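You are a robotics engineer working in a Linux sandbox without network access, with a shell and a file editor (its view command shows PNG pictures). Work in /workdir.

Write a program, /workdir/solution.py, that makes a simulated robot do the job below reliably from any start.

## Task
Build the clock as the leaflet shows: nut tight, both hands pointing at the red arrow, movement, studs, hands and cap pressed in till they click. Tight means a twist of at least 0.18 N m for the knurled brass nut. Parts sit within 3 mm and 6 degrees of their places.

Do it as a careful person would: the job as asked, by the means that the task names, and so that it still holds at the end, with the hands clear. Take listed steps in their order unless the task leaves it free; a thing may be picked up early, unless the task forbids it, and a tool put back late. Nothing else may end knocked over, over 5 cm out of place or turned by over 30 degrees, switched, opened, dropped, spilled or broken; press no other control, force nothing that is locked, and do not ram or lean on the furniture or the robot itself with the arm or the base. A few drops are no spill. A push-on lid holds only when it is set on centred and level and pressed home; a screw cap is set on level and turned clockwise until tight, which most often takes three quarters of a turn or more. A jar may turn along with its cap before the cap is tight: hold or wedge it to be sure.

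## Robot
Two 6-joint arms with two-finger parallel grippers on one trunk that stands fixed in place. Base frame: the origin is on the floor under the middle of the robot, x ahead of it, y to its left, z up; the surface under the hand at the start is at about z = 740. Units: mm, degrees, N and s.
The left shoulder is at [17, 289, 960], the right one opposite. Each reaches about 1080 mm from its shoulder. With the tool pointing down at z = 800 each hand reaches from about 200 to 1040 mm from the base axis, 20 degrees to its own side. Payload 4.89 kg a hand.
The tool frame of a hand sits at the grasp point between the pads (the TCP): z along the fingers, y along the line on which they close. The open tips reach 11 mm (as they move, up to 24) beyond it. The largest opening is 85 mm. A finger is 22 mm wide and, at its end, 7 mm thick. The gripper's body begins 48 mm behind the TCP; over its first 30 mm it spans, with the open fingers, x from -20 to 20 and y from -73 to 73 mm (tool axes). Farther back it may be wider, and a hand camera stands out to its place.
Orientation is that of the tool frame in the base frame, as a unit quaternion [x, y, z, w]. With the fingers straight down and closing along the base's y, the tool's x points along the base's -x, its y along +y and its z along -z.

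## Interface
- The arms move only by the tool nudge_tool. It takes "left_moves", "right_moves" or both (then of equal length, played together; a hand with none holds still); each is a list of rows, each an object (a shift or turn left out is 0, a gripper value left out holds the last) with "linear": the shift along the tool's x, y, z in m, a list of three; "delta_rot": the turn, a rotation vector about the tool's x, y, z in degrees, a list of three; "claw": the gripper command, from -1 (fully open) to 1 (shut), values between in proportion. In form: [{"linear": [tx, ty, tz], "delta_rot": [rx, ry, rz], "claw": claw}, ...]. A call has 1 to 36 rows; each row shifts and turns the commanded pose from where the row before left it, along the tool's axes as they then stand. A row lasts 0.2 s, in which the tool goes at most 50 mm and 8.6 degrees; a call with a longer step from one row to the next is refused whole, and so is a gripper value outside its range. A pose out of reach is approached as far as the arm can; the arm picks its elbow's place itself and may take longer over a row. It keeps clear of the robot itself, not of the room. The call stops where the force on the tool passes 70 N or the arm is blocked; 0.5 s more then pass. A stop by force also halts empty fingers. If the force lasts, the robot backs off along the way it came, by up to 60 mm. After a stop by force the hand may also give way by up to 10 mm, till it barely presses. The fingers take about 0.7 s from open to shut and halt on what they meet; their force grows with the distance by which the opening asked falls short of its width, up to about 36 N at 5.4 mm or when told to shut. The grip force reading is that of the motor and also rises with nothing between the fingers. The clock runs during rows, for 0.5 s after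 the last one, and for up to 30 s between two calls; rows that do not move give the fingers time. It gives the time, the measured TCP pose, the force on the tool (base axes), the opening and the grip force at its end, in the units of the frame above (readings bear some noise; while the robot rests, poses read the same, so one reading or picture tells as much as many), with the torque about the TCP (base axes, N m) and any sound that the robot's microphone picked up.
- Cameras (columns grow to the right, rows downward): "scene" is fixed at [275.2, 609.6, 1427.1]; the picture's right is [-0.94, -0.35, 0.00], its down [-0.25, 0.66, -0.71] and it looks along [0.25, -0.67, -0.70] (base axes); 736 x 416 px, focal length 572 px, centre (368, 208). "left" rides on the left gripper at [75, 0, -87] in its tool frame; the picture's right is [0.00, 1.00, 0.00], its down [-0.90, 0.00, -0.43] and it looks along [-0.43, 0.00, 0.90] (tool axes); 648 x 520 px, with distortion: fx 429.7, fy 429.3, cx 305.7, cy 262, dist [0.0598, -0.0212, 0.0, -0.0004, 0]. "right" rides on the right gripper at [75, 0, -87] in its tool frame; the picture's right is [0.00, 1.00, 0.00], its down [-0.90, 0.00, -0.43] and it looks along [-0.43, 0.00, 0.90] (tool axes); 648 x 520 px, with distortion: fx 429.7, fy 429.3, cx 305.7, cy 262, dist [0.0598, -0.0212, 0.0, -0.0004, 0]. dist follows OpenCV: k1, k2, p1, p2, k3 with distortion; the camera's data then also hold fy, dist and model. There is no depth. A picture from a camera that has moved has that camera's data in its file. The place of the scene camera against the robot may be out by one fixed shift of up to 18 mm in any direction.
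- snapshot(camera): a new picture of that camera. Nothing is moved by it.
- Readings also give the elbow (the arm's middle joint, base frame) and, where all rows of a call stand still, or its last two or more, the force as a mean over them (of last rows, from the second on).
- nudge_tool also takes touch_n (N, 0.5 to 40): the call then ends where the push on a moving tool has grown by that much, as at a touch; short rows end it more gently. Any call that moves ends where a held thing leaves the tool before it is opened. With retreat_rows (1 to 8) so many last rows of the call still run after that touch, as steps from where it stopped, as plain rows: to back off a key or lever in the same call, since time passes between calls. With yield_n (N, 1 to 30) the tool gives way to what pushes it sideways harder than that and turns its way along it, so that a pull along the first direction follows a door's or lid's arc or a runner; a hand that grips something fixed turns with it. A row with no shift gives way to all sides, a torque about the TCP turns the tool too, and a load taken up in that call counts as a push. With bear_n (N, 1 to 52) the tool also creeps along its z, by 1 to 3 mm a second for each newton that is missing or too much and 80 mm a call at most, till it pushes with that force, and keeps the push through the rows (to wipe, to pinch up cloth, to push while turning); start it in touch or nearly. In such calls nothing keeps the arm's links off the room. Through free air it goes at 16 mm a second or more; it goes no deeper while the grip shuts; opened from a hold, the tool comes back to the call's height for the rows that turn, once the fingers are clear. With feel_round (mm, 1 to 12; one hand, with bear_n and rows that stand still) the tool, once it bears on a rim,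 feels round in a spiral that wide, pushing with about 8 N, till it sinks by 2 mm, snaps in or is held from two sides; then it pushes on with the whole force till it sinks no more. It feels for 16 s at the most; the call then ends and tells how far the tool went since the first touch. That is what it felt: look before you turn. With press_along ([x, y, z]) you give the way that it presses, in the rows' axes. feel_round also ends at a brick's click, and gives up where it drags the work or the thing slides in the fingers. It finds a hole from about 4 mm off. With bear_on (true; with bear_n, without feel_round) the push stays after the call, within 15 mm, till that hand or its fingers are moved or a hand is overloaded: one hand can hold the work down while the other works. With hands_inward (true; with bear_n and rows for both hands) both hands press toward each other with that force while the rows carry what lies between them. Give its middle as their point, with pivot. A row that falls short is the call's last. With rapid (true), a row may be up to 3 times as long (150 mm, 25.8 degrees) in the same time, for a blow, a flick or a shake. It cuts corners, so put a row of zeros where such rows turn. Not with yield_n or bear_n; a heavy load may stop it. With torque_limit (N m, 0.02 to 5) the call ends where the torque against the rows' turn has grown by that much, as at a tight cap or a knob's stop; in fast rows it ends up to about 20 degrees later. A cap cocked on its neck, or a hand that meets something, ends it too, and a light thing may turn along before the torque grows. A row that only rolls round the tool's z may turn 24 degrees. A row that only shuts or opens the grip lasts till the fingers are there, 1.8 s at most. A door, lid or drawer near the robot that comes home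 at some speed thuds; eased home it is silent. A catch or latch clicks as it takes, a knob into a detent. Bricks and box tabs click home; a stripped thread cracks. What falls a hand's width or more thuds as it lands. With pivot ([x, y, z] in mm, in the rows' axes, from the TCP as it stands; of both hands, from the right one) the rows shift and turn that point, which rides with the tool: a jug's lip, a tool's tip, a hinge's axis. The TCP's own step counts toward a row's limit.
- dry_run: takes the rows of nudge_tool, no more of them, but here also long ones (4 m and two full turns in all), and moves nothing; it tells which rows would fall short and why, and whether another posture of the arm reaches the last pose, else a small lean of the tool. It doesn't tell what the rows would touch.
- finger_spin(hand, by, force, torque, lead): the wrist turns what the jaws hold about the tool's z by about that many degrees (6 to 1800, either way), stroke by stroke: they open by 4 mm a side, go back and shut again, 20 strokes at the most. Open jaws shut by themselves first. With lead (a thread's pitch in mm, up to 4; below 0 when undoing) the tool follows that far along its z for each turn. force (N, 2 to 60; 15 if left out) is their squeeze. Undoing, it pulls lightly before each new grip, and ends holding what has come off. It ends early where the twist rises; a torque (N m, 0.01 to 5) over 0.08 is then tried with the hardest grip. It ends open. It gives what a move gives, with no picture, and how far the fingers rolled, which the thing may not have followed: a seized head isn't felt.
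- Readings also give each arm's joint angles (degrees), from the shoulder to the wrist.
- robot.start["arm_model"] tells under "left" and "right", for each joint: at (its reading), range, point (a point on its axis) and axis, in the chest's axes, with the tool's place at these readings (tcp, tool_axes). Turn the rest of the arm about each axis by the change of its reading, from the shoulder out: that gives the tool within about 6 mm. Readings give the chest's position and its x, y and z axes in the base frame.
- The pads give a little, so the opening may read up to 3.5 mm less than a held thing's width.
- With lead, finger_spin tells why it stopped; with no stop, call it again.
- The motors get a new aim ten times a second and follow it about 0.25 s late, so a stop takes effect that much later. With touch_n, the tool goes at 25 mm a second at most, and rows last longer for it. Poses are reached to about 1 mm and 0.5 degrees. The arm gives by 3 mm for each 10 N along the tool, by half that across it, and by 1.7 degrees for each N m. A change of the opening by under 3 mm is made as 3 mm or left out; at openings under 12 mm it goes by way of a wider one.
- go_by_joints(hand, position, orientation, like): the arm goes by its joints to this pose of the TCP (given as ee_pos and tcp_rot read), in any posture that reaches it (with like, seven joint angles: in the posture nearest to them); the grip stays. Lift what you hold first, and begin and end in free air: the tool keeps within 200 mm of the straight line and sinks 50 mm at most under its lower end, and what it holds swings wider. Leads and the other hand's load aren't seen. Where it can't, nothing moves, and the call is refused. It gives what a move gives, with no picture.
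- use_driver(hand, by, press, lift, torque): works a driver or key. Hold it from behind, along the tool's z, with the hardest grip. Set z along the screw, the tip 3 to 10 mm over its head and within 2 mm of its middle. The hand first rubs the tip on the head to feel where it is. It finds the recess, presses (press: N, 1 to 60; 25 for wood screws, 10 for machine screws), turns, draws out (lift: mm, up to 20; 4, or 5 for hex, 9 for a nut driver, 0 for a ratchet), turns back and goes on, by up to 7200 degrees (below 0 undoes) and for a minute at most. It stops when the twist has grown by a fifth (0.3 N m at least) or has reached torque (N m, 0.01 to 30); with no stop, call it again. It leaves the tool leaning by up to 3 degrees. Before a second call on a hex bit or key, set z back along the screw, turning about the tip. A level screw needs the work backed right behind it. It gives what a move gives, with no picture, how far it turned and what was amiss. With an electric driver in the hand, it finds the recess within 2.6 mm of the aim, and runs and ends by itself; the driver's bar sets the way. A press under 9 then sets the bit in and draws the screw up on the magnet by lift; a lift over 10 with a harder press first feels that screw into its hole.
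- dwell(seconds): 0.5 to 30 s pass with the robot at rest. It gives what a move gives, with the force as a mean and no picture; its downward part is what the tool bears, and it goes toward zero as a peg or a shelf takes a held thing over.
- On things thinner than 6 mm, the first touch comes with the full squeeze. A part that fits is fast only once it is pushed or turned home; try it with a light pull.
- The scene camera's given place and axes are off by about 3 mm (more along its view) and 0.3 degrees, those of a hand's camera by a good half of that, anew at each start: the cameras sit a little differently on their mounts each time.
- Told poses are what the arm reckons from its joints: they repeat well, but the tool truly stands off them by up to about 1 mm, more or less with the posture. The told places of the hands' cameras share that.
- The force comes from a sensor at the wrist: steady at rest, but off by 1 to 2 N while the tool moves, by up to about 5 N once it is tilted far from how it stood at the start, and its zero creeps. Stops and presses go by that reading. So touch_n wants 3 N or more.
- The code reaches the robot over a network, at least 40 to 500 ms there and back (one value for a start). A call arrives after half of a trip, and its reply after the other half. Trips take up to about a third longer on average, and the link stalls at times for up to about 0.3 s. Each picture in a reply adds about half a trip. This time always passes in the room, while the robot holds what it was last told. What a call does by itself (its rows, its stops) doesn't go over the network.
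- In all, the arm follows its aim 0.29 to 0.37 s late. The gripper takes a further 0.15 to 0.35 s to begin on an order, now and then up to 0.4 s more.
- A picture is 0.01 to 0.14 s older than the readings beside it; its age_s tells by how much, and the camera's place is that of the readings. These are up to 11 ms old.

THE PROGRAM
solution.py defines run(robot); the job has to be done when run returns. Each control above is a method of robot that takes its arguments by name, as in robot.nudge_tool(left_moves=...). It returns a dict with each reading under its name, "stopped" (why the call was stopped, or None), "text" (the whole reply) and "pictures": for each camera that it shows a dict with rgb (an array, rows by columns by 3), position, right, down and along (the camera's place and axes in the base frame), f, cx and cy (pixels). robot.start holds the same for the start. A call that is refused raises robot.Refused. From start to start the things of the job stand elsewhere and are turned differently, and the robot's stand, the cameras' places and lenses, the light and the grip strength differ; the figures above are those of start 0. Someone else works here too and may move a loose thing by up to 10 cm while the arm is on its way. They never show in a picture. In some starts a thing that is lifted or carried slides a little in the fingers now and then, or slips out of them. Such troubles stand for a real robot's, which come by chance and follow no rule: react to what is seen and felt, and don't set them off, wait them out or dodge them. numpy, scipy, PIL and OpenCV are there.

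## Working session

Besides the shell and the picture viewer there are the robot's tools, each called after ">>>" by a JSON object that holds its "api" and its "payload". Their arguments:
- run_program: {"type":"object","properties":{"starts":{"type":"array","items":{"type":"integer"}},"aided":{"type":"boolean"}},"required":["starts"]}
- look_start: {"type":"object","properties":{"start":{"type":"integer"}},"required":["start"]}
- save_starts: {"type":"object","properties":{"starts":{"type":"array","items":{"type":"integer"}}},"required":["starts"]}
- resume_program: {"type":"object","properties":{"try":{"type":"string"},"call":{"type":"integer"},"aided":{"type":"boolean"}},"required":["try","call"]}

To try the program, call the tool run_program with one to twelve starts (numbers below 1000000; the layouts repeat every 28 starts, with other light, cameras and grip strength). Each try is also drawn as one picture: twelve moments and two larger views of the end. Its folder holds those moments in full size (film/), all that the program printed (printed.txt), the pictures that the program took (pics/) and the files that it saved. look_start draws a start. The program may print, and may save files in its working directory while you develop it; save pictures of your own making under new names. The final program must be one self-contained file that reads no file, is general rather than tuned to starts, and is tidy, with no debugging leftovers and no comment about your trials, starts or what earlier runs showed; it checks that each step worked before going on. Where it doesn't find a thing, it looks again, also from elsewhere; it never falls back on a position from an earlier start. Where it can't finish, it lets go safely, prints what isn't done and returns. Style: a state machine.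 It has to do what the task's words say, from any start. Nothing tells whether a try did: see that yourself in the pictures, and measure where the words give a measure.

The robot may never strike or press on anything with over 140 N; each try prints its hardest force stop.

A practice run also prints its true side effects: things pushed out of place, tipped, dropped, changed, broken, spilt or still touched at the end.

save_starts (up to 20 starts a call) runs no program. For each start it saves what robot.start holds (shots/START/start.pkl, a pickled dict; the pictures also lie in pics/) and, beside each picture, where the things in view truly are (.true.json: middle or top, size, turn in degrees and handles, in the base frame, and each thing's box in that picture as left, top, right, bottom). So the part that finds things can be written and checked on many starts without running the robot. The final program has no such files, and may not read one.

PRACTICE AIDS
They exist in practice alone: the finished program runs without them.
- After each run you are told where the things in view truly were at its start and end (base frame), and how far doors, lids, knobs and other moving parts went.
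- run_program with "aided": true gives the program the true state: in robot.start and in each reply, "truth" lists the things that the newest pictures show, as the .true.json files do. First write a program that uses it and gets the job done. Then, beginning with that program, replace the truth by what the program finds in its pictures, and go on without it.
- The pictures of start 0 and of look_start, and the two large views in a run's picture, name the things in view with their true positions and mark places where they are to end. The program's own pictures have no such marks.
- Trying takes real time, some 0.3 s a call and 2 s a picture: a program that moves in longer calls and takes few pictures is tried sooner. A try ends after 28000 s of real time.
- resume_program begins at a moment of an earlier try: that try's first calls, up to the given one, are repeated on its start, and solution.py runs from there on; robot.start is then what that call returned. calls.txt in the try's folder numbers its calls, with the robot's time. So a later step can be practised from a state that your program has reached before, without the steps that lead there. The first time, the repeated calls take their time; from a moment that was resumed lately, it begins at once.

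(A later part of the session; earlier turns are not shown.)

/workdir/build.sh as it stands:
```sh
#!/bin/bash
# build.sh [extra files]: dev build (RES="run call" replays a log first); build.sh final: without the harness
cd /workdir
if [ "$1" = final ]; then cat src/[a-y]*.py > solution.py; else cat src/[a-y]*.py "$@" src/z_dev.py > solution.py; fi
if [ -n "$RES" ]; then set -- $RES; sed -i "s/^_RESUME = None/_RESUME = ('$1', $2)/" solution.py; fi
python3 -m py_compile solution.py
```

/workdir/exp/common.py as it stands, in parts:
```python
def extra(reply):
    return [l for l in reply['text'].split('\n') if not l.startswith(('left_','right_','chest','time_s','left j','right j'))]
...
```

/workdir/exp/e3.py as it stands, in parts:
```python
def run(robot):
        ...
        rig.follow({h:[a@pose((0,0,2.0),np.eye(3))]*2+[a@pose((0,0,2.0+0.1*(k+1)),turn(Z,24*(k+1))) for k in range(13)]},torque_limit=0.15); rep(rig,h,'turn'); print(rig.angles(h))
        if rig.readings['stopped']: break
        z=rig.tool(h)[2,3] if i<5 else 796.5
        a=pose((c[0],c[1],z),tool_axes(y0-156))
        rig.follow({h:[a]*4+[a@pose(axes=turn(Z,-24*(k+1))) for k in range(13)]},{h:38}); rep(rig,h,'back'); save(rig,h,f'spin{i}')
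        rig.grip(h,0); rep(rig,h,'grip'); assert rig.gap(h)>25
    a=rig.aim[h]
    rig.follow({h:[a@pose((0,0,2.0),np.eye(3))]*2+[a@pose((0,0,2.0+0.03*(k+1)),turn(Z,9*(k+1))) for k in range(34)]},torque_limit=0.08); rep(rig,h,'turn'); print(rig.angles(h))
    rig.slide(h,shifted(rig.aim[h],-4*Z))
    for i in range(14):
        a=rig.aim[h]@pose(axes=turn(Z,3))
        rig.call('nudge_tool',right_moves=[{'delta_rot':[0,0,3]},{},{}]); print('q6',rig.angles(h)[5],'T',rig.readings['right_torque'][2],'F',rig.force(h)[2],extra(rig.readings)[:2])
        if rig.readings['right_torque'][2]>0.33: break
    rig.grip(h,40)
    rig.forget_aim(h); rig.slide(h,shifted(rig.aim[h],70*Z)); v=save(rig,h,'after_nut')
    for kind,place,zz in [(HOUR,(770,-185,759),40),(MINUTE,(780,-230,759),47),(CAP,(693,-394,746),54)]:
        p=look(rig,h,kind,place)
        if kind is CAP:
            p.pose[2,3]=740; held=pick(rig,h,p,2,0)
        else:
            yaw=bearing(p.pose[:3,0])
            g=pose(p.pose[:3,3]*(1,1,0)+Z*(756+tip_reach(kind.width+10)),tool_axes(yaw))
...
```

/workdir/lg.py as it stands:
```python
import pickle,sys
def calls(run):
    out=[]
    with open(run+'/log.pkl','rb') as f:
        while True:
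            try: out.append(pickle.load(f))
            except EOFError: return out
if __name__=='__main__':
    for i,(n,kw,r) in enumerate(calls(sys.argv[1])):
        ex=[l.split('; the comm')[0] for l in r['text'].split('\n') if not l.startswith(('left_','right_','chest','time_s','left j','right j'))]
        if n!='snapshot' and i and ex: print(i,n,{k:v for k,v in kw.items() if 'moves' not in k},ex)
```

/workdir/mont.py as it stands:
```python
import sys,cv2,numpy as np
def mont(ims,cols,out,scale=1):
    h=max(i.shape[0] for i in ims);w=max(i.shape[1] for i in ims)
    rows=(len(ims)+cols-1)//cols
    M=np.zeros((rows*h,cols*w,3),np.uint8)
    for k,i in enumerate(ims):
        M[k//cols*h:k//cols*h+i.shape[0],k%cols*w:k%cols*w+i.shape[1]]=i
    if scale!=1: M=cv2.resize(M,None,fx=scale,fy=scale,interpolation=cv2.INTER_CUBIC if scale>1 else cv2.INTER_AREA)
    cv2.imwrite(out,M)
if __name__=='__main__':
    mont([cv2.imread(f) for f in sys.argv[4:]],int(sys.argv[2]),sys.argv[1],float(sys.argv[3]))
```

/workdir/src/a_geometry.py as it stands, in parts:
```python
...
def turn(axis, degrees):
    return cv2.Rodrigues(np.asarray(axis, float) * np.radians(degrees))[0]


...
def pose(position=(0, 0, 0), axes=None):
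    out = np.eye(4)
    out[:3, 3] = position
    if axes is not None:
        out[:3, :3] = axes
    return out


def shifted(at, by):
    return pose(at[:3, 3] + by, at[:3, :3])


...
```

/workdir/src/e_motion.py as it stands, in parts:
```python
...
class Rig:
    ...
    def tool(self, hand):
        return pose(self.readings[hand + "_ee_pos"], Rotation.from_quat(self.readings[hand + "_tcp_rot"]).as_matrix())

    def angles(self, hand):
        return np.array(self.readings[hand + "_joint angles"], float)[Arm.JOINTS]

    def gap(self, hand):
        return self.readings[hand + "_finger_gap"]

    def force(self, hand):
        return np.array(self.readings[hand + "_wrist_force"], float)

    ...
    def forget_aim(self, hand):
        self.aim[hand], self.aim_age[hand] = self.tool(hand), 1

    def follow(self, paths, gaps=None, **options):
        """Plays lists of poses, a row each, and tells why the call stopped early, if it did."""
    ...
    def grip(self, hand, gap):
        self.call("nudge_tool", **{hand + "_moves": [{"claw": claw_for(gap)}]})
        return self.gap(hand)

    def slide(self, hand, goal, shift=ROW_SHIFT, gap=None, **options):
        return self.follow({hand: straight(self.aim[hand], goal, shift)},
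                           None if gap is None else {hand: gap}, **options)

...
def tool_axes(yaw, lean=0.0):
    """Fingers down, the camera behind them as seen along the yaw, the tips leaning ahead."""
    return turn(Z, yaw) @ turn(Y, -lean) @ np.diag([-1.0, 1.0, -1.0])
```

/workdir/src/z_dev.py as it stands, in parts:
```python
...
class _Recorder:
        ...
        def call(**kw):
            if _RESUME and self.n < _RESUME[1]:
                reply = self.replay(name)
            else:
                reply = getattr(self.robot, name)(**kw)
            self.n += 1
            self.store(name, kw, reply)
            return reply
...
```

```bash
cd /workdir && R=$(ls -d runs/* | tail -1) && awk -F'[][]' '$2>109 || $2==""' $R/notes.txt | cut -c1-330
```

```text
[110] back t=263.4 [694.8 -21.6 794.8] F [-0.6  0.3  0.4] T [-0.05 -0.07 -0.01] gap 38.4 gf 0.0 []
[112] grip t=265.9 [694.8 -21.5 794.9] F [-0.6  1.   0.5] T [-0.06 -0.1   0.  ] gap 28.0 gf 22.8 []
[113] turn t=275.2 [694.8 -21.6 793.9] F [-0.8  0.   0.1] T [-0.01 -0.11 -0.11] gap 27.6 gf 22.2 ['stopped in row 36 (right hand): the torque grew by the amount asked']
[113] [ 21.8  46.8  76.5 123.2  89.9 126.9]
[115] q6 129.4 T 0.1 F 8.9 []
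[116] q6 132.3 T 0.11 F 8.6 []
[117] q6 135.1 T 0.13 F 7.9 []
[118] q6 138.2 T 0.13 F 7.7 []
[119] q6 141.4 T 0.13 F 6.5 []
[120] q6 144.2 T 0.1 F 6.1 []
[121] q6 147.4 T 0.08 F 5.3 []
[122] q6 150.3 T 0.09 F 6.0 []
[123] q6 153.3 T 0.1 F 4.5 []
[124] q6 156.1 T 0.13 F 4.3 []
[125] q6 159.4 T 0.12 F 3.4 []
[126] q6 162.2 T 0.12 F 3.6 []
[127] q6 165.1 T 0.18 F 3.4 []
[128] q6 168.2 T 0.15 F 3.5 []
[135] look hour hand [ 755.84 -184.17  761.25] [0. 0. 1.] -0.1 0.08
[137] down t=318.3 [ 755.8 -184.5  780.2] F [-0.9  0.2  0.9] T [-0.04 -0.12 -0.01] gap 25.6 gf 0.0 [' row 13 (right hand): the force on the tool changed by as much as was asked']
[139] grip t=321.2 [ 755.6 -184.3  781.3] F [-1.2 -0.1  0.5] T [ 0.01 -0.15  0.  ] gap 16.8 gf 23.0 []
[140] lift t=322.9 [ 756.1 -184.3  829.7] F [-0.7  0.  -0.4] T [-0.01 -0.09 -0.01] gap 16.8 gf 22.1 []
[142] Traceback (most recent call last):
  File "solution.py", line 952, in run
    _run(recorder)
    ~~~~^^^^^^^^^^
  File "solution.py", line 893, in run
    rig.travel({h:shifted(seat,50*Z)},860); v=save(rig,h,'hover_'+kind.name[:3]); DR=refine_dial(DR,[v]); print(DR[:3,3])
    ~~~~~~~~~~^^^^^^^^^^^^^^^^^^^^^^^^^^^^
  File "solution.py", line 775, in travel
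    raise Trouble(f"a move was stopped: {stopped}")
<run_path>.Trouble: a move was stopped: stopped in row 5 (right hand): the held thing left the tool; the commanded pose is now the measured one
```

```bash
cd /workdir && R=runs/016_start7; python3 - <<'EOF'
import cv2,numpy as np
from mont import mont
R='runs/016_start7/'
a=cv2.imread(R+'held_hou.png'); f=cv2.imread(R+'film.png')
print(f.shape)
mont([a,cv2.resize(f[600:,:640],(832,520))],2,'v/a.png')
EOF
python3 lg.py $R | tail -4; cat $R/printed.txt | head
```

```text
(1000, 1280, 3)
87 nudge_tool {'touch_n': 4} ['stopped in row 13 (right hand): the force on the tool changed by as much as was asked']
113 nudge_tool {'torque_limit': 0.08} ['stopped in row 36 (right hand): the torque grew by the amount asked']
137 nudge_tool {'touch_n': 3} ['stopped in row 13 (right hand): the force on the tool changed by as much as was asked']
142 nudge_tool {} ['stopped in row 5 (right hand): the held thing left the tool']
CRASH vel
    raise Trouble(f"a move was stopped: {stopped}")
<run_path>.Trouble: a move was stopped: stopped in row 5 (right hand): the held thing left the tool; the commanded pose is now the measured one

real time 84 s, cpu 8 s
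```

View /workdir/v/a.png

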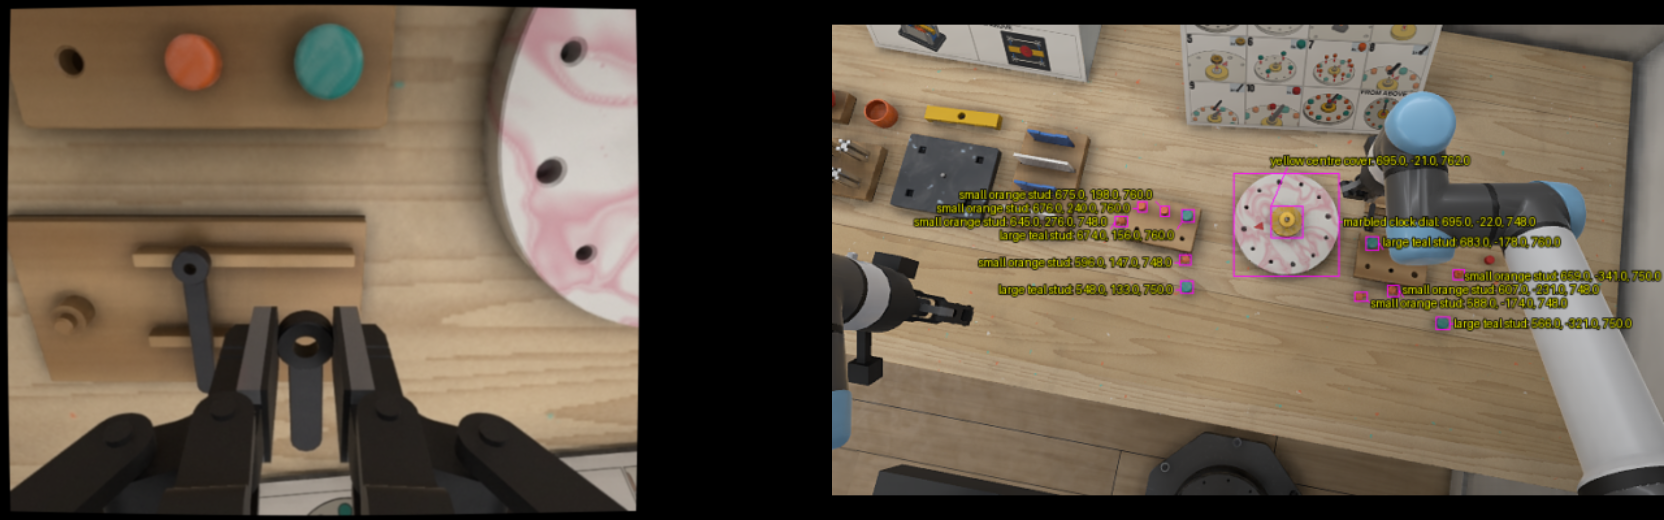

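```bash
cd /workdir && python3 - <<'EOF'
s=open('exp/e3.py').read()
i=s.index("    rig.slide(h,shifted(rig.aim[h],-4*Z))"); j=s.index("    rig.grip(h,40)")
s=s[:i]+'''    rig.grip(h,38); a=pose((c[0],c[1],795),tool_axes(y0-130)); rig.slide(h,a)
    rig.follow({h:[a@pose(axes=turn(Z,-24*(k+1))) for k in range(11)]}); rig.grip(h,0)
    for i in range(40):
        rig.call('nudge_tool',right_moves=[{'delta_rot':[0,0,6]},{},{}]); print('q6',rig.angles(h)[5],'T',rig.readings['right_torque'][2],'F',rig.force(h)[2],rig.tool(h)[2,3],extra(rig.readings)[:2])
        if rig.readings['right_torque'][2]>0.36: break
'''+s[j:]
open('exp/e3.py','w').write(s)
EOF
RES="016_start7 113" ./build.sh exp/common.py exp/e3.py
```

```text
(no output)
```

>>> {"api": "resume_program", "payload": {"try": "016_start7", "call": 113}}

```text
start 7: the program ran to its end; ended at 468 s after 102 calls; force stops 0; side effects: clock end is still touched; picture: runs/017_start7/film.png
truly, at the start (base frame, mm): marbled clock dial middle [695.0, -23.0, 748.0], turned 19.0 degrees; yellow centre cover middle [778.0, 255.0, 745.0], turned -178.0 degrees; steel washer middle [784.0, -287.0, 758.0], turned -90.0 degrees; small orange stud middle [645.0, 276.0, 748.0], turned 19.0 degrees; large teal stud middle [548.0, 133.0, 750.0], turned 2.0 degrees; small orange stud middle [596.0, 147.0, 748.0], turned -52.0 degrees; small orange stud middle [676.0, 240.0, 760.0], turned -92.0 degrees; small orange stud middle [675.0, 198.0, 760.0], turned -92.0 degrees; large teal stud middle [674.0, 156.0, 760.0], turned -92.0 degrees; small orange stud middle [588.0, -174.0, 748.0], turned 111.0 degrees; small orange stud middle [607.0, -231.0, 748.0], turned 57.0 degrees; large teal stud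 middle [566.0, -321.0, 750.0], turned 27.0 degrees; large teal stud middle [683.0, -178.0, 760.0], turned -90.0 degrees; small orange stud middle [683.0, -220.0, 760.0], turned -90.0 degrees; small orange stud middle [659.0, -341.0, 750.0], turned -142.0 degrees; clock movement middle [764.0, 149.0, 766.0], turned -67.0 degrees
truly, at the end (base frame, mm): marbled clock dial middle [695.0, -22.0, 748.0], turned 19.0 degrees; yellow centre cover middle [695.0, -21.0, 762.0], turned 179.0 degrees; small orange stud middle [645.0, 276.0, 748.0], turned 19.0 degrees; large teal stud middle [548.0, 133.0, 750.0], turned 2.0 degrees; small orange stud middle [596.0, 147.0, 748.0], turned -52.0 degrees; small orange stud middle [676.0, 240.0, 760.0], turned -92.0 degrees; small orange stud middle [675.0, 198.0, 760.0], turned -92.0 degrees; large teal stud middle [674.0, 156.0, 760.0], turned -92.0 degrees; small orange stud middle [588.0, -174.0, 748.0], turned 111.0 degrees; small orange stud middle [607.0, -231.0, 748.0], turned 57.0 degrees; large teal stud middle [566.0, -321.0, 750.0], turned 27.0 degrees; large teal stud middle [683.0, -178.0, 760.0], turned -90.0 degrees; small orange stud middle [683.0, -220.0, 760.0], turned -90.0 degrees; small orange stud middle [659.0, -341.0, 750.0], turned -142.0 degrees; knurled brass nut middle [695.0, -22.0, 774.0], turned -115.0 degrees; short hour hand middle [686.0, -5.0, 782.0], turned 27.0 degrees
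CRASH ~~^^^^^^^^^^^^^^^^^^^^
  File "solution.py", line 753, in route
    raise Trouble(f"the {hand} hand can't reach {goal[:3, 3].round()}")
<run_path>.Trouble: the right hand can't reach [719. -20. 847.]

real time 277 s, cpu 8 s
```

```bash
cd /workdir && R=$(ls -d runs/* | tail -1) && awk -F'[][]' '$2>113 || $2==""' $R/notes.txt | cut -c1-330
```

```text
[118] q6 -131.7 T 0.11 F 0.2 794.9 []
[119] q6 -125.9 T 0.2 F 0.6 794.8 []
[120] q6 -119.6 T 0.15 F 0.4 794.8 []
[121] q6 -113.8 T 0.15 F 0.5 794.8 []
[122] q6 -107.7 T 0.14 F -0.2 794.8 []
[123] q6 -101.7 T 0.1 F 0.2 794.8 []
[124] q6 -95.5 T 0.13 F 0.0 794.8 []
[125] q6 -89.5 T 0.15 F -0.1 794.9 []
[126] q6 -83.7 T 0.16 F 0.1 794.9 []
[127] q6 -77.7 T 0.16 F -0.1 794.8 []
[128] q6 -71.8 T 0.19 F 0.4 794.8 []
[129] q6 -65.7 T 0.15 F 0.2 794.8 []
[130] q6 -59.5 T 0.14 F 0.1 794.8 []
[131] q6 -53.9 T 0.17 F 1.0 794.9 []
[132] q6 -47.8 T 0.13 F -0.3 794.9 []
[133] q6 -41.8 T 0.17 F -0.3 794.9 []
[134] q6 -35.5 T 0.2 F 0.7 794.9 []
[135] q6 -29.7 T 0.16 F -0.1 794.9 []
[136] q6 -23.8 T 0.13 F 0.4 794.9 []
[137] q6 -17.7 T 0.15 F 0.6 794.9 []
[138] q6 -11.8 T 0.18 F 0.5 794.9 []
[139] q6 -5.6 T 0.16 F 0.5 794.9 []
[140] q6 0.2 T 0.18 F 0.2 794.9 []
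[141] q6 6.4 T 0.19 F 0.7 794.9 []
[142] q6 12.3 T 0.12 F 0.5 794.9 []
[143] q6 18.4 T 0.15 F 0.9 794.9 []
[144] q6 24.3 T 0.18 F 0.9 794.9 []
[145] q6 30.3 T 0.16 F 0.3 794.9 []
[146] q6 36.0 T 0.21 F 0.5 794.8 []
[147] q6 42.2 T 0.19 F 0.4 794.8 []
[148] q6 48.4 T 0.16 F 0.7 794.8 []
[149] q6 54.3 T 0.14 F 0.0 794.8 []
[150] q6 60.3 T 0.17 F 0.3 794.8 []
[151] q6 66.3 T 0.18 F 0.7 794.8 []
[152] q6 72.3 T 0.17 F 0.8 794.8 []
[153] q6 78.2 T 0.21 F 0.9 794.8 []
[154] q6 84.1 T 0.2 F 0.1 794.8 []
[155] q6 90.2 T 0.13 F 0.7 794.8 []
[156] q6 96.2 T 0.19 F 1.1 794.8 []
[157] q6 102.1 T 0.16 F 0.5 794.8 []
[164] look hour hand [ 755.71 -184.15  761.2 ] [0. 0. 1.] -0.1 0.10
[166] down t=372.5 [ 755.3 -183.7  780.1] F [-0.9 -0.1  0.6] T [ 0.01 -0.1  -0.01] gap 25.6 gf 0.0 [' row 12 (right hand): the force on the tool changed by as much as was asked']
[168] grip t=375.7 [ 755.6 -183.8  781.4] F [-0.7 -0.1  0.1] T [ 0.02 -0.09 -0.01] gap 16.8 gf 23.2 []
[169] lift t=377.4 [ 756.2 -183.7  829.7] F [-0.3  0.3 -0.1] T [-0.04 -0.04 -0.02] gap 16.8 gf 23.0 []
[172] [694.17 -21.27 740.28]
[172] seat [693.88 -21.49 805.68]
[175] touch t=389.0 [694.7 -21.5 809.7] F [-0.6  0.2  0.8] T [-0.11 -0.11 -0.01] gap 16.8 gf 22.7 [' row 13 (right hand): the force on the tool changed by as much as was asked']
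[176] feel t=392.8 [695.3 -22.7 802.5] F [-1.1  0.4  2.7] T [-0.05 -0.13 -0.03] gap 16.8 gf 23.2 ['the right tool went since the first touch: [0.5, -1.0, -7.0]', 'heard: snap', 'd in row 3 (right hand): it sank and bears again, or is held from two sides']
[187] look minute hand [ 756.22 -229.04  761.49] [0. 0. 1.] -0.1 0.11
[189] down t=418.9 [ 756.8 -228.9  780.1] F [-1.3  0.1  1.8] T [ 0.   -0.12 -0.01] gap 24.0 gf 0.0 [' row 13 (right hand): the force on the tool changed by as much as was asked']
[191] grip t=421.9 [ 756.7 -228.9  781.4] F [-0.9  0.2  0.6] T [-0.03 -0.13 -0.01] gap 14.4 gf 23.2 []
[192] lift t=423.6 [ 756.8 -229.1  829.6] F [-1.1  0.2 -0.1] T [-0.05 -0.15 -0.01] gap 14.4 gf 22.9 []
[195] [694.34 -21.23 740.2 ]
[195] seat [694.06 -20.82 812.6 ]
[198] touch t=434.2 [694.7 -20.8 822.4] F [-1.3  0.3  0.7] T [-0.09 -0.18 -0.02] gap 14.4 gf 23.0 ['n row 9 (right hand): the force on the tool changed by as much as was asked']
[199] feel t=438.7 [694.8 -21.3 810.3] F [-1.1  0.2  2.4] T [-0.08 -0.14  0.  ] gap 14.4 gf 22.3 ['the right tool went since the first touch: [0.1, -0.6, -12.1]', 'heard: snap', 'd in row 3 (right hand): it sank and bears again, or is held from two sides']
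[210] look cap [ 694.52 -392.82  747.59] [1.   0.04 0.  ] 0.0 0.21
[212] down t=463.3 [ 690.9 -393.1  764.2] F [-1.   1.   0.6] T [-0.14 -0.14 -0.02] gap 25.2 gf 0.1 []
[213] grip t=465.0 [ 691.  -393.   764.5] F [-0.9  1.   1.4] T [-0.08 -0.11 -0.02] gap 15.6 gf 22.6 []
[214] lift t=466.6 [ 690.6 -393.3  814.6] F [-1.1  0.5 -0.2] T [-0.07 -0.15 -0.03] gap 15.6 gf 23.0 []
[215] Traceback (most recent call last):
  File "solution.py", line 952, in run
    _run(recorder)
    ~~~~^^^^^^^^^^
  File "solution.py", line 893, in run
    rig.travel({h:shifted(seat,50*Z)},860); v=save(rig,h,'hover_'+kind.name[:3]); DR=refine_dial(DR,[v]); print(DR[:3,3])
    ~~~~~~~~~~^^^^^^^^^^^^^^^^^^^^^^^^^^^^
  File "solution.py", line 771, in travel
    stopped = self.follow({hand: self.route(hand, goal, height) for hand, goal in goals.items()}, gaps)
                                 ~~~~~~~~~~^^^^^^^^^^^^^^^^^^^^
  File "solution.py", line 753, in route
    raise Trouble(f"the {hand} hand can't reach {goal[:3, 3].round()}")
<run_path>.Trouble: the right hand can't reach [719. -20. 847.]
```

```bash
cd /workdir && python3 - <<'EOF'
import cv2,numpy as np
from mont import mont
R='runs/017_start7/'
def c(n,x=306,y=262,h=110): 
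    a=cv2.imread(R+n+'.png'); return cv2.resize(a[y-h:y+h,x-h:x+h],(340,340),interpolation=cv2.INTER_CUBIC)
mont([c('held_hou',306,380,130),c('near_hou',306,380,130),c('on_hou',306,380,130),c('side_hou_top',306,262,160),c('side_hou',306,262,130),c('near_min',306,380,130),c('on_min',306,380,130),c('side_min_top',306,262,200),c('side_min',306,262,130),c('held_cap',306,350,90),c('after_nut',306,230,110)],4,'v/a.png')
EOF
```

```text
(no output)
```

View /workdir/v/a.png

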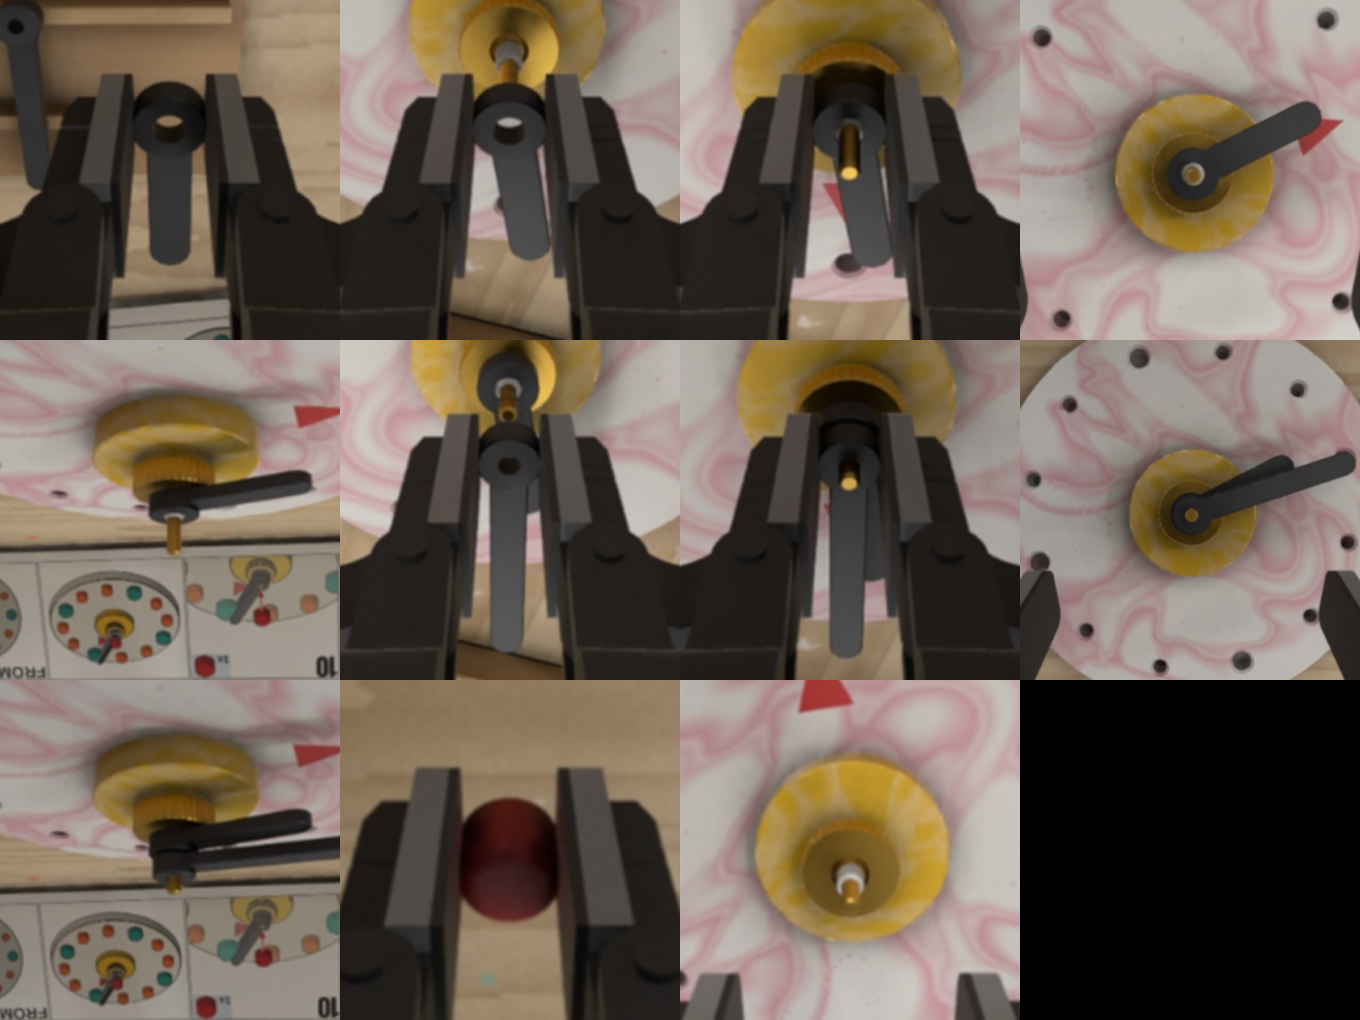

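```bash
cd /workdir && python3 - <<'EOF'
s=open('exp/e3.py').read()
i=s.index("    for i in range(40):")
s=s[:i]+'''    def tr(tag):
        t=rig.call('snapshot',camera=h)['truth']
        print(tag,'q6',rig.angles(h)[5],'T',rig.readings['right_torque'][2],'F',rig.force(h)[2],rig.tool(h)[2,3],rig.gap(h),rig.readings['right_grasp_force'],[(x['name'][:8],x['centre'],x['yaw']) for x in t if x['name'][:4] in ('knur','marb','yell')])
    tr('start')
    for i in range(4):
        rig.call('nudge_tool',right_moves=[{'delta_rot':[0,0,6]}]*4+[{},{}]); tr('slow')
    for i in range(2):
        r=rig.call('nudge_tool',right_moves=[{'delta_rot':[0,0,2]}]*10); tr('moving')
    for i in range(2):
        r=rig.call('nudge_tool',right_moves=[{'delta_rot':[0,0,2]}]*10,bear_n=15); tr('bear')
    for i in range(2):
        r=rig.call('finger_spin',hand=h,by=90,force=60,torque=0.25); print(extra(r)); tr('spin')
'''
open('exp/e4.py','w').write(s)
EOF
RES="017_start7 117" ./build.sh exp/common.py exp/e4.py; sed -n 115,118p runs/017_start7/calls.txt
```

```text
115 283.3 s nudge_tool
116 286.8 s nudge_tool
117 288.5 s nudge_tool
118 290.1 s nudge_tool
```

>>> {"api": "resume_program", "payload": {"try": "017_start7", "call": 117, "aided": true}}

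```text
start 7: the program ran to its end; ended at 359 s after 21 calls; force stops 0; side effects: none; picture: runs/018_start7/film.png
truly, at the start (base frame, mm): marbled clock dial middle [695.0, -23.0, 748.0], turned 19.0 degrees; yellow centre cover middle [778.0, 255.0, 745.0], turned -178.0 degrees; steel washer middle [784.0, -287.0, 758.0], turned -90.0 degrees; small orange stud middle [645.0, 276.0, 748.0], turned 19.0 degrees; large teal stud middle [548.0, 133.0, 750.0], turned 2.0 degrees; small orange stud middle [596.0, 147.0, 748.0], turned -52.0 degrees; small orange stud middle [676.0, 240.0, 760.0], turned -92.0 degrees; small orange stud middle [675.0, 198.0, 760.0], turned -92.0 degrees; large teal stud middle [674.0, 156.0, 760.0], turned -92.0 degrees; small orange stud middle [588.0, -174.0, 748.0], turned 111.0 degrees; small orange stud middle [607.0, -231.0, 748.0], turned 57.0 degrees; large teal stud middle [566.0, -321.0, 750.0], turned 27.0 degrees; large teal stud middle [683.0, -178.0, 760.0], turned -90.0 degrees; small orange stud middle [683.0, -220.0, 760.0], turned -90.0 degrees; small orange stud middle [659.0, -341.0, 750.0], turned -142.0 degrees; clock movement middle [764.0, 149.0, 766.0], turned -67.0 degrees
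truly, at the end (base frame, mm): marbled clock dial middle [694.0, -22.0, 748.0], turned 17.0 degrees; yellow centre cover middle [695.0, -22.0, 762.0], turned 178.0 degrees; small orange stud middle [645.0, 276.0, 748.0], turned 19.0 degrees; large teal stud middle [548.0, 133.0, 750.0], turned 2.0 degrees; small orange stud middle [596.0, 147.0, 748.0], turned -52.0 degrees; small orange stud middle [676.0, 240.0, 760.0], turned -92.0 degrees; small orange stud middle [675.0, 198.0, 760.0], turned -92.0 degrees; large teal stud middle [674.0, 156.0, 760.0], turned -92.0 degrees; small orange stud middle [588.0, -174.0, 748.0], turned 111.0 degrees; small orange stud middle [607.0, -231.0, 748.0], turned 57.0 degrees; clock movement middle [694.0, -22.0, 773.0], turned 17.0 degrees; knurled brass nut middle [694.0, -22.0, 774.0], turned -115.0 degrees; short hour hand middle [775.0, -185.0, 759.0], turned -90.0 degrees; long minute hand middle [785.0, -230.0, 759.0], turned -90.0 degrees; red end cap middle [694.0, -394.0, 746.0], turned 135.0 degrees; stud holder middle [662.0, -220.0, 749.0], turned -90.0 degrees
real time 133 s, cpu 6 s
```

```bash
cd /workdir && R=$(ls -d runs/* | tail -1) && awk -F'[][]' '$2>113 || $2==""' $R/notes.txt | cut -c1-330
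```

```text
[118] start q6 -137.3 T -0.01 F 0.5 794.9 28.0 22.6 [('marbled ', [695.0, -22.0, 748.0], 19.0), ('yellow c', [695.0, -21.0, 762.0], -178.0), ('knurled ', [695.0, -22.0, 774.0], -95.0)]
[120] slow q6 -113.5 T 0.16 F 0.3 794.8 27.6 22.5 [('marbled ', [695.0, -22.0, 748.0], 19.0), ('yellow c', [695.0, -21.0, 762.0], -179.0), ('knurled ', [695.0, -22.0, 774.0], -105.0)]
[122] slow q6 -89.7 T 0.13 F 0.6 794.8 28.0 23.1 [('marbled ', [695.0, -22.0, 748.0], 19.0), ('yellow c', [695.0, -21.0, 762.0], -179.0), ('knurled ', [695.0, -22.0, 774.0], -106.0)]
[124] slow q6 -65.7 T 0.1 F 0.0 794.8 28.0 22.3 [('marbled ', [695.0, -22.0, 748.0], 19.0), ('yellow c', [695.0, -21.0, 762.0], -179.0), ('knurled ', [695.0, -22.0, 774.0], -107.0)]
[126] slow q6 -41.8 T 0.15 F 0.1 794.8 27.6 23.2 [('marbled ', [695.0, -22.0, 748.0], 19.0), ('yellow c', [695.0, -21.0, 762.0], -179.0), ('knurled ', [695.0, -22.0, 774.0], -107.0)]
[128] moving q6 -21.7 T 0.19 F 0.2 794.7 27.6 22.5 [('marbled ', [695.0, -22.0, 748.0], 19.0), ('yellow c', [695.0, -21.0, 762.0], -179.0), ('knurled ', [695.0, -22.0, 774.0], -108.0)]
[130] moving q6 -1.9 T 0.23 F -0.2 794.7 27.6 22.7 [('marbled ', [695.0, -22.0, 748.0], 19.0), ('yellow c', [695.0, -21.0, 762.0], -179.0), ('knurled ', [695.0, -22.0, 774.0], -109.0)]
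[132] bear q6 18.0 T 0.35 F 14.2 791.2 27.6 22.7 [('marbled ', [695.0, -22.0, 748.0], 19.0), ('yellow c', [695.0, -21.0, 762.0], -179.0), ('knurled ', [695.0, -22.0, 774.0], -110.0)]
[134] bear q6 37.9 T 0.33 F 14.9 791.1 27.6 22.6 [('marbled ', [695.0, -22.0, 748.0], 19.0), ('yellow c', [695.0, -21.0, 762.0], -179.0), ('knurled ', [695.0, -22.0, 774.0], -110.0)]
[135] ['fingers rolled: 69.0', 'strokes: 2', 'stopped: the twist at the wrist rose to the torque asked for']
[136] spin q6 75.0 T -0.01 F 0.5 791.4 42.0 0.1 [('marbled ', [694.0, -22.0, 748.0], 17.0), ('yellow c', [695.0, -21.0, 762.0], 179.0), ('knurled ', [694.0, -22.0, 774.0], -113.0)]
[137] ['fingers rolled: 35.0', 'strokes: 2', 'stopped: the twist at the wrist rose to the torque asked for']
[138] spin q6 112.3 T -0.01 F -0.1 791.3 42.0 0.0 [('marbled ', [694.0, -22.0, 748.0], 17.0), ('yellow c', [695.0, -22.0, 762.0], 178.0), ('knurled ', [694.0, -22.0, 774.0], -115.0)]
```

```bash
cd /workdir && python3 - <<'EOF'
s=open('exp/e4.py').read()
i=s.index("    for i in range(4):\n        rig.call('nudge_tool',right_moves=[{'delta_rot':[0,0,6]}]*4")
s=s[:i]+'''    rig.grip(h,38); rig.forget_aim(h); rig.slide(h,shifted(rig.aim[h],11*Z)); rig.grip(h,20)
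    for push in (25,35,35,45,45,52,52):
        r=rig.call('nudge_tool',right_moves=[{}]*6+[{'delta_rot':[0,0,2]}]*8,bear_n=push); print(extra(r)[:2],r['right_ee_pos'],r['right_wrist_force']); tr('bear%d'%push)
    rig.forget_aim(h); rig.slide(h,shifted(rig.aim[h],50*Z)); tr('up')
'''
open('exp/e4.py','w').write(s)
EOF
RES="017_start7 117" ./build.sh exp/common.py exp/e4.py
```

```text
(no output)
```

>>> {"api": "resume_program", "payload": {"try": "017_start7", "call": 117, "aided": true}}

```text
start 7: the program ran to its end; ended at 334 s after 20 calls; force stops 0; side effects: none; picture: runs/019_start7/film.png
truly, at the start (base frame, mm): marbled clock dial middle [695.0, -23.0, 748.0], turned 19.0 degrees; yellow centre cover middle [778.0, 255.0, 745.0], turned -178.0 degrees; steel washer middle [784.0, -287.0, 758.0], turned -90.0 degrees; small orange stud middle [645.0, 276.0, 748.0], turned 19.0 degrees; large teal stud middle [548.0, 133.0, 750.0], turned 2.0 degrees; small orange stud middle [596.0, 147.0, 748.0], turned -52.0 degrees; small orange stud middle [676.0, 240.0, 760.0], turned -92.0 degrees; small orange stud middle [675.0, 198.0, 760.0], turned -92.0 degrees; large teal stud middle [674.0, 156.0, 760.0], turned -92.0 degrees; small orange stud middle [588.0, -174.0, 748.0], turned 111.0 degrees; small orange stud middle [607.0, -231.0, 748.0], turned 57.0 degrees; large teal stud middle [566.0, -321.0, 750.0], turned 27.0 degrees; large teal stud middle [683.0, -178.0, 760.0], turned -90.0 degrees; small orange stud middle [683.0, -220.0, 760.0], turned -90.0 degrees; small orange stud middle [659.0, -341.0, 750.0], turned -142.0 degrees; clock movement middle [764.0, 149.0, 766.0], turned -67.0 degrees
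truly, at the end (base frame, mm): marbled clock dial middle [696.0, -20.0, 748.0], turned 19.0 degrees; yellow centre cover middle [696.0, -19.0, 762.0], turned 179.0 degrees; small orange stud middle [645.0, 276.0, 748.0], turned 19.0 degrees; large teal stud middle [548.0, 133.0, 750.0], turned 2.0 degrees; small orange stud middle [596.0, 147.0, 748.0], turned -52.0 degrees; small orange stud middle [676.0, 240.0, 760.0], turned -92.0 degrees; small orange stud middle [675.0, 198.0, 760.0], turned -92.0 degrees; large teal stud middle [674.0, 156.0, 760.0], turned -92.0 degrees; small orange stud middle [588.0, -174.0, 748.0], turned 111.0 degrees; small orange stud middle [607.0, -231.0, 748.0], turned 57.0 degrees; clock movement middle [696.0, -20.0, 773.0], turned 19.0 degrees; knurled brass nut middle [696.0, -20.0, 774.0], turned -107.0 degrees; short hour hand middle [775.0, -185.0, 759.0], turned -90.0 degrees; long minute hand middle [785.0, -230.0, 759.0], turned -90.0 degrees; red end cap middle [694.0, -394.0, 746.0], turned 135.0 degrees; stud holder middle [662.0, -220.0, 749.0], turned -90.0 degrees
real time 86 s, cpu 8 s
```

```bash
cd /workdir && R=$(ls -d runs/* | tail -1) && awk -F'[][]' '$2>113 || $2==""' $R/notes.txt | cut -c1-330
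```

```text
[118] start q6 -137.3 T -0.01 F 0.5 794.9 28.0 22.6 [('marbled ', [695.0, -22.0, 748.0], 19.0), ('yellow c', [695.0, -21.0, 762.0], -178.0), ('knurled ', [695.0, -22.0, 774.0], -95.0)]
[122] [] [697.2, -21.8, 802.3] [-0.7, -0.5, 24.6]
[123] bear25 q6 -121.7 T 0.04 F 24.6 802.3 18.0 3.1 [('marbled ', [695.0, -22.0, 748.0], 19.0), ('yellow c', [695.0, -21.0, 762.0], -178.0), ('knurled ', [695.0, -22.0, 774.0], -98.0)]
[124] [] [698.4, -23.6, 802.4] [-0.8, -7.6, 35.6]
[125] bear35 q6 -106.1 T 0.25 F 35.6 802.4 18.0 3.4 [('marbled ', [695.0, -22.0, 748.0], 19.0), ('yellow c', [695.0, -21.0, 762.0], -179.0), ('knurled ', [695.0, -22.0, 774.0], -101.0)]
[126] ['stopped in row 10 (right hand): the held thing left the tool; the commanded pose is now the measured one'] [699.5, -23.7, 802.6] [-2.9, 1.1, 4.4]
[127] bear35 q6 -102.9 T -0.01 F 4.4 802.6 16.4 0.0 [('marbled ', [695.0, -22.0, 748.0], 19.0), ('yellow c', [695.0, -21.0, 762.0], -179.0), ('knurled ', [695.0, -22.0, 774.0], -101.0)]
[128] [] [701.4, -26.6, 802.3] [-5.0, -9.7, 44.6]
[129] bear45 q6 -87.8 T 0.36 F 44.6 802.3 22.4 5.7 [('marbled ', [695.0, -22.0, 748.0], 19.0), ('yellow c', [695.0, -21.0, 762.0], -179.0), ('knurled ', [695.0, -22.0, 774.0], -102.0)]
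[130] [] [700.5, -29.4, 802.1] [-8.0, -18.2, 46.4]
[131] bear45 q6 -72.3 T 0.51 F 46.4 802.1 22.8 6.6 [('marbled ', [695.0, -21.0, 748.0], 19.0), ('yellow c', [696.0, -20.0, 762.0], -180.0), ('knurled ', [695.0, -21.0, 774.0], -104.0)]
[132] [] [699.4, -31.0, 802.1] [-13.7, -24.8, 52.2]
[133] bear52 q6 -56.7 T 0.64 F 52.2 802.1 22.8 6.5 [('marbled ', [695.0, -21.0, 748.0], 19.0), ('yellow c', [696.0, -20.0, 762.0], 180.0), ('knurled ', [695.0, -21.0, 774.0], -105.0)]
[134] [] [697.8, -30.6, 802.4] [-20.9, -24.7, 53.2]
[135] bear52 q6 -40.5 T 0.61 F 53.2 802.4 22.4 5.6 [('marbled ', [696.0, -20.0, 748.0], 19.0), ('yellow c', [696.0, -20.0, 762.0], 179.0), ('knurled ', [696.0, -20.0, 774.0], -107.0)]
[137] up q6 -39.1 T 0.0 F -0.1 828.1 19.6 0.2 [('marbled ', [696.0, -20.0, 748.0], 19.0), ('yellow c', [696.0, -19.0, 762.0], 179.0), ('knurled ', [696.0, -20.0, 774.0], -107.0)]
```

```bash
cd /workdir && python3 - <<'EOF'
s=open('exp/e4.py').read()
i=s.index("    rig.grip(h,38); rig.forget_aim(h); rig.slide(h,shifted(rig.aim[h],11*Z))")
s=s[:i]+'''    for lim,rate in ((0.15,2),(0.19,2),(0.22,2),(0.25,2),(0.28,2),(0.32,2),(0.25,8),(0.3,8),(0.35,8)):
        r=rig.call('nudge_tool',right_moves=[{'delta_rot':[0,0,rate]}]*(15 if rate<3 else 5),torque_limit=lim); tr('lim %.2f %d %s'%(lim,rate,str(r['stopped'])[:17]))
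        rig.grip(h,34); rig.grip(h,0)
    rig.grip(h,38); rig.forget_aim(h); a=rig.aim[h]
    rig.follow({h:[a@pose(axes=turn(Z,-24*(k+1))) for k in range(6)]})
    for t in (0.25,0.3,0.4):
        r=rig.call('finger_spin',hand=h,by=90,force=60,torque=t); print(extra(r)); tr('spin')
'''
open('exp/e4.py','w').write(s)
EOF
RES="017_start7 117" ./build.sh exp/common.py exp/e4.py
```

```text
(no output)
```

>>> {"api": "resume_program", "payload": {"try": "017_start7", "call": 117, "aided": true}}

```text
start 7: the program ran to its end; ended at 401 s after 45 calls; force stops 0; side effects: none; picture: runs/020_start7/film.png
truly, at the start (base frame, mm): marbled clock dial middle [695.0, -23.0, 748.0], turned 19.0 degrees; yellow centre cover middle [778.0, 255.0, 745.0], turned -178.0 degrees; steel washer middle [784.0, -287.0, 758.0], turned -90.0 degrees; small orange stud middle [645.0, 276.0, 748.0], turned 19.0 degrees; large teal stud middle [548.0, 133.0, 750.0], turned 2.0 degrees; small orange stud middle [596.0, 147.0, 748.0], turned -52.0 degrees; small orange stud middle [676.0, 240.0, 760.0], turned -92.0 degrees; small orange stud middle [675.0, 198.0, 760.0], turned -92.0 degrees; large teal stud middle [674.0, 156.0, 760.0], turned -92.0 degrees; small orange stud middle [588.0, -174.0, 748.0], turned 111.0 degrees; small orange stud middle [607.0, -231.0, 748.0], turned 57.0 degrees; large teal stud middle [566.0, -321.0, 750.0], turned 27.0 degrees; large teal stud middle [683.0, -178.0, 760.0], turned -90.0 degrees; small orange stud middle [683.0, -220.0, 760.0], turned -90.0 degrees; small orange stud middle [659.0, -341.0, 750.0], turned -142.0 degrees; clock movement middle [764.0, 149.0, 766.0], turned -67.0 degrees
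truly, at the end (base frame, mm): marbled clock dial middle [695.0, -22.0, 748.0], turned 19.0 degrees; yellow centre cover middle [695.0, -21.0, 762.0], turned -180.0 degrees; small orange stud middle [645.0, 276.0, 748.0], turned 19.0 degrees; large teal stud middle [548.0, 133.0, 750.0], turned 2.0 degrees; small orange stud middle [596.0, 147.0, 748.0], turned -52.0 degrees; small orange stud middle [676.0, 240.0, 760.0], turned -92.0 degrees; small orange stud middle [675.0, 198.0, 760.0], turned -92.0 degrees; large teal stud middle [674.0, 156.0, 760.0], turned -92.0 degrees; small orange stud middle [588.0, -174.0, 748.0], turned 111.0 degrees; small orange stud middle [607.0, -231.0, 748.0], turned 57.0 degrees; large teal stud middle [683.0, -178.0, 760.0], turned -90.0 degrees; clock movement middle [695.0, -22.0, 773.0], turned 19.0 degrees; knurled brass nut middle [695.0, -22.0, 774.0], turned -112.0 degrees; short hour hand middle [775.0, -185.0, 759.0], turned -90.0 degrees; long minute hand middle [785.0, -230.0, 759.0], turned -90.0 degrees; red end cap middle [694.0, -394.0, 746.0], turned 135.0 degrees
real time 171 s, cpu 7 s
```

```bash
cd /workdir && R=$(ls -d runs/* | tail -1) && awk -F'[][]' '$2>113 || $2==""' $R/notes.txt | sed "s/('yellow c.*), ('knur/knur/" | cut -c1-230; cat runs/00[68]_*/printed.txt | head -5
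```

```text
[118] start q6 -137.3 T -0.01 F 0.5 794.9 28.0 22.6 [('marbled ', [695.0, -22.0, 748.0], 19.0), knurled ', [695.0, -22.0, 774.0], -95.0)]
[120] lim 0.15 2 stopped in row 3  q6 -135.1 T -0.14 F 0.3 794.9 28.0 23.0 [('marbled ', [695.0, -22.0, 748.0], 19.0), knurled ', [695.0, -22.0, 774.0], -97.0)]
[124] lim 0.19 2 stopped in row 3  q6 -131.4 T -0.15 F 0.5 794.9 28.0 22.9 [('marbled ', [695.0, -22.0, 748.0], 19.0), knurled ', [695.0, -22.0, 774.0], -100.0)]
[128] lim 0.22 2 stopped in row 3  q6 -129.8 T -0.19 F 0.5 795.0 28.0 23.0 [('marbled ', [695.0, -22.0, 748.0], 19.0), knurled ', [695.0, -22.0, 774.0], -101.0)]
[132] lim 0.25 2 stopped in row 7  q6 -117.8 T -0.12 F 0.2 795.1 27.6 22.8 [('marbled ', [695.0, -22.0, 748.0], 19.0), knurled ', [695.0, -22.0, 774.0], -103.0)]
[136] lim 0.28 2 stopped in row 4  q6 -112.3 T -0.12 F -0.1 795.1 28.0 23.3 [('marbled ', [695.0, -22.0, 748.0], 19.0), knurled ', [695.0, -22.0, 774.0], -105.0)]
[140] lim 0.32 2 None q6 -83.0 T 0.19 F 0.9 795.1 28.0 22.1 [('marbled ', [695.0, -22.0, 748.0], 19.0), knurled ', [695.0, -22.0, 774.0], -108.0)]
[144] lim 0.25 8 stopped in row 3  q6 -76.1 T -0.19 F 0.4 795.2 27.6 22.4 [('marbled ', [695.0, -22.0, 748.0], 19.0), knurled ', [695.0, -22.0, 774.0], -107.0)]
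[148] lim 0.30 8 None q6 -37.1 T 0.22 F 0.3 795.6 27.6 22.7 [('marbled ', [695.0, -22.0, 748.0], 19.0), knurled ', [695.0, -22.0, 774.0], -108.0)]
[152] lim 0.35 8 None q6 3.2 T 0.2 F 0.8 795.9 28.0 23.1 [('marbled ', [695.0, -22.0, 748.0], 19.0), knurled ', [695.0, -22.0, 774.0], -109.0)]
[157] ['fingers rolled: 1.0', 'strokes: 2', 'stopped: the twist at the wrist rose to the torque asked for']
[158] spin q6 -123.9 T -0.02 F 0.2 795.6 41.6 0.0 [('marbled ', [695.0, -22.0, 748.0], 19.0), knurled ', [695.0, -22.0, 774.0], -109.0)]
[159] ['fingers rolled: 90.0', 'strokes: 2']
[160] spin q6 -33.9 T -0.01 F 0.3 795.9 42.0 0.0 [('marbled ', [695.0, -22.0, 748.0], 19.0), knurled ', [695.0, -22.0, 774.0], -111.0)]
[161] ['fingers rolled: 90.0', 'strokes: 2']
[162] spin q6 55.8 T -0.01 F 0.4 796.0 42.0 0.0 [('marbled ', [695.0, -22.0, 748.0], 19.0), knurled ', [695.0, -22.0, 774.0], -112.0)]
1798190809.8790753 1798190820.7211926
1798190830.169325 1798190839.026979
1798190809.9133983 1798190821.6158857
1798190849.962994 1798190857.8428915
1798190805.1405525 1798190816.1816623
```

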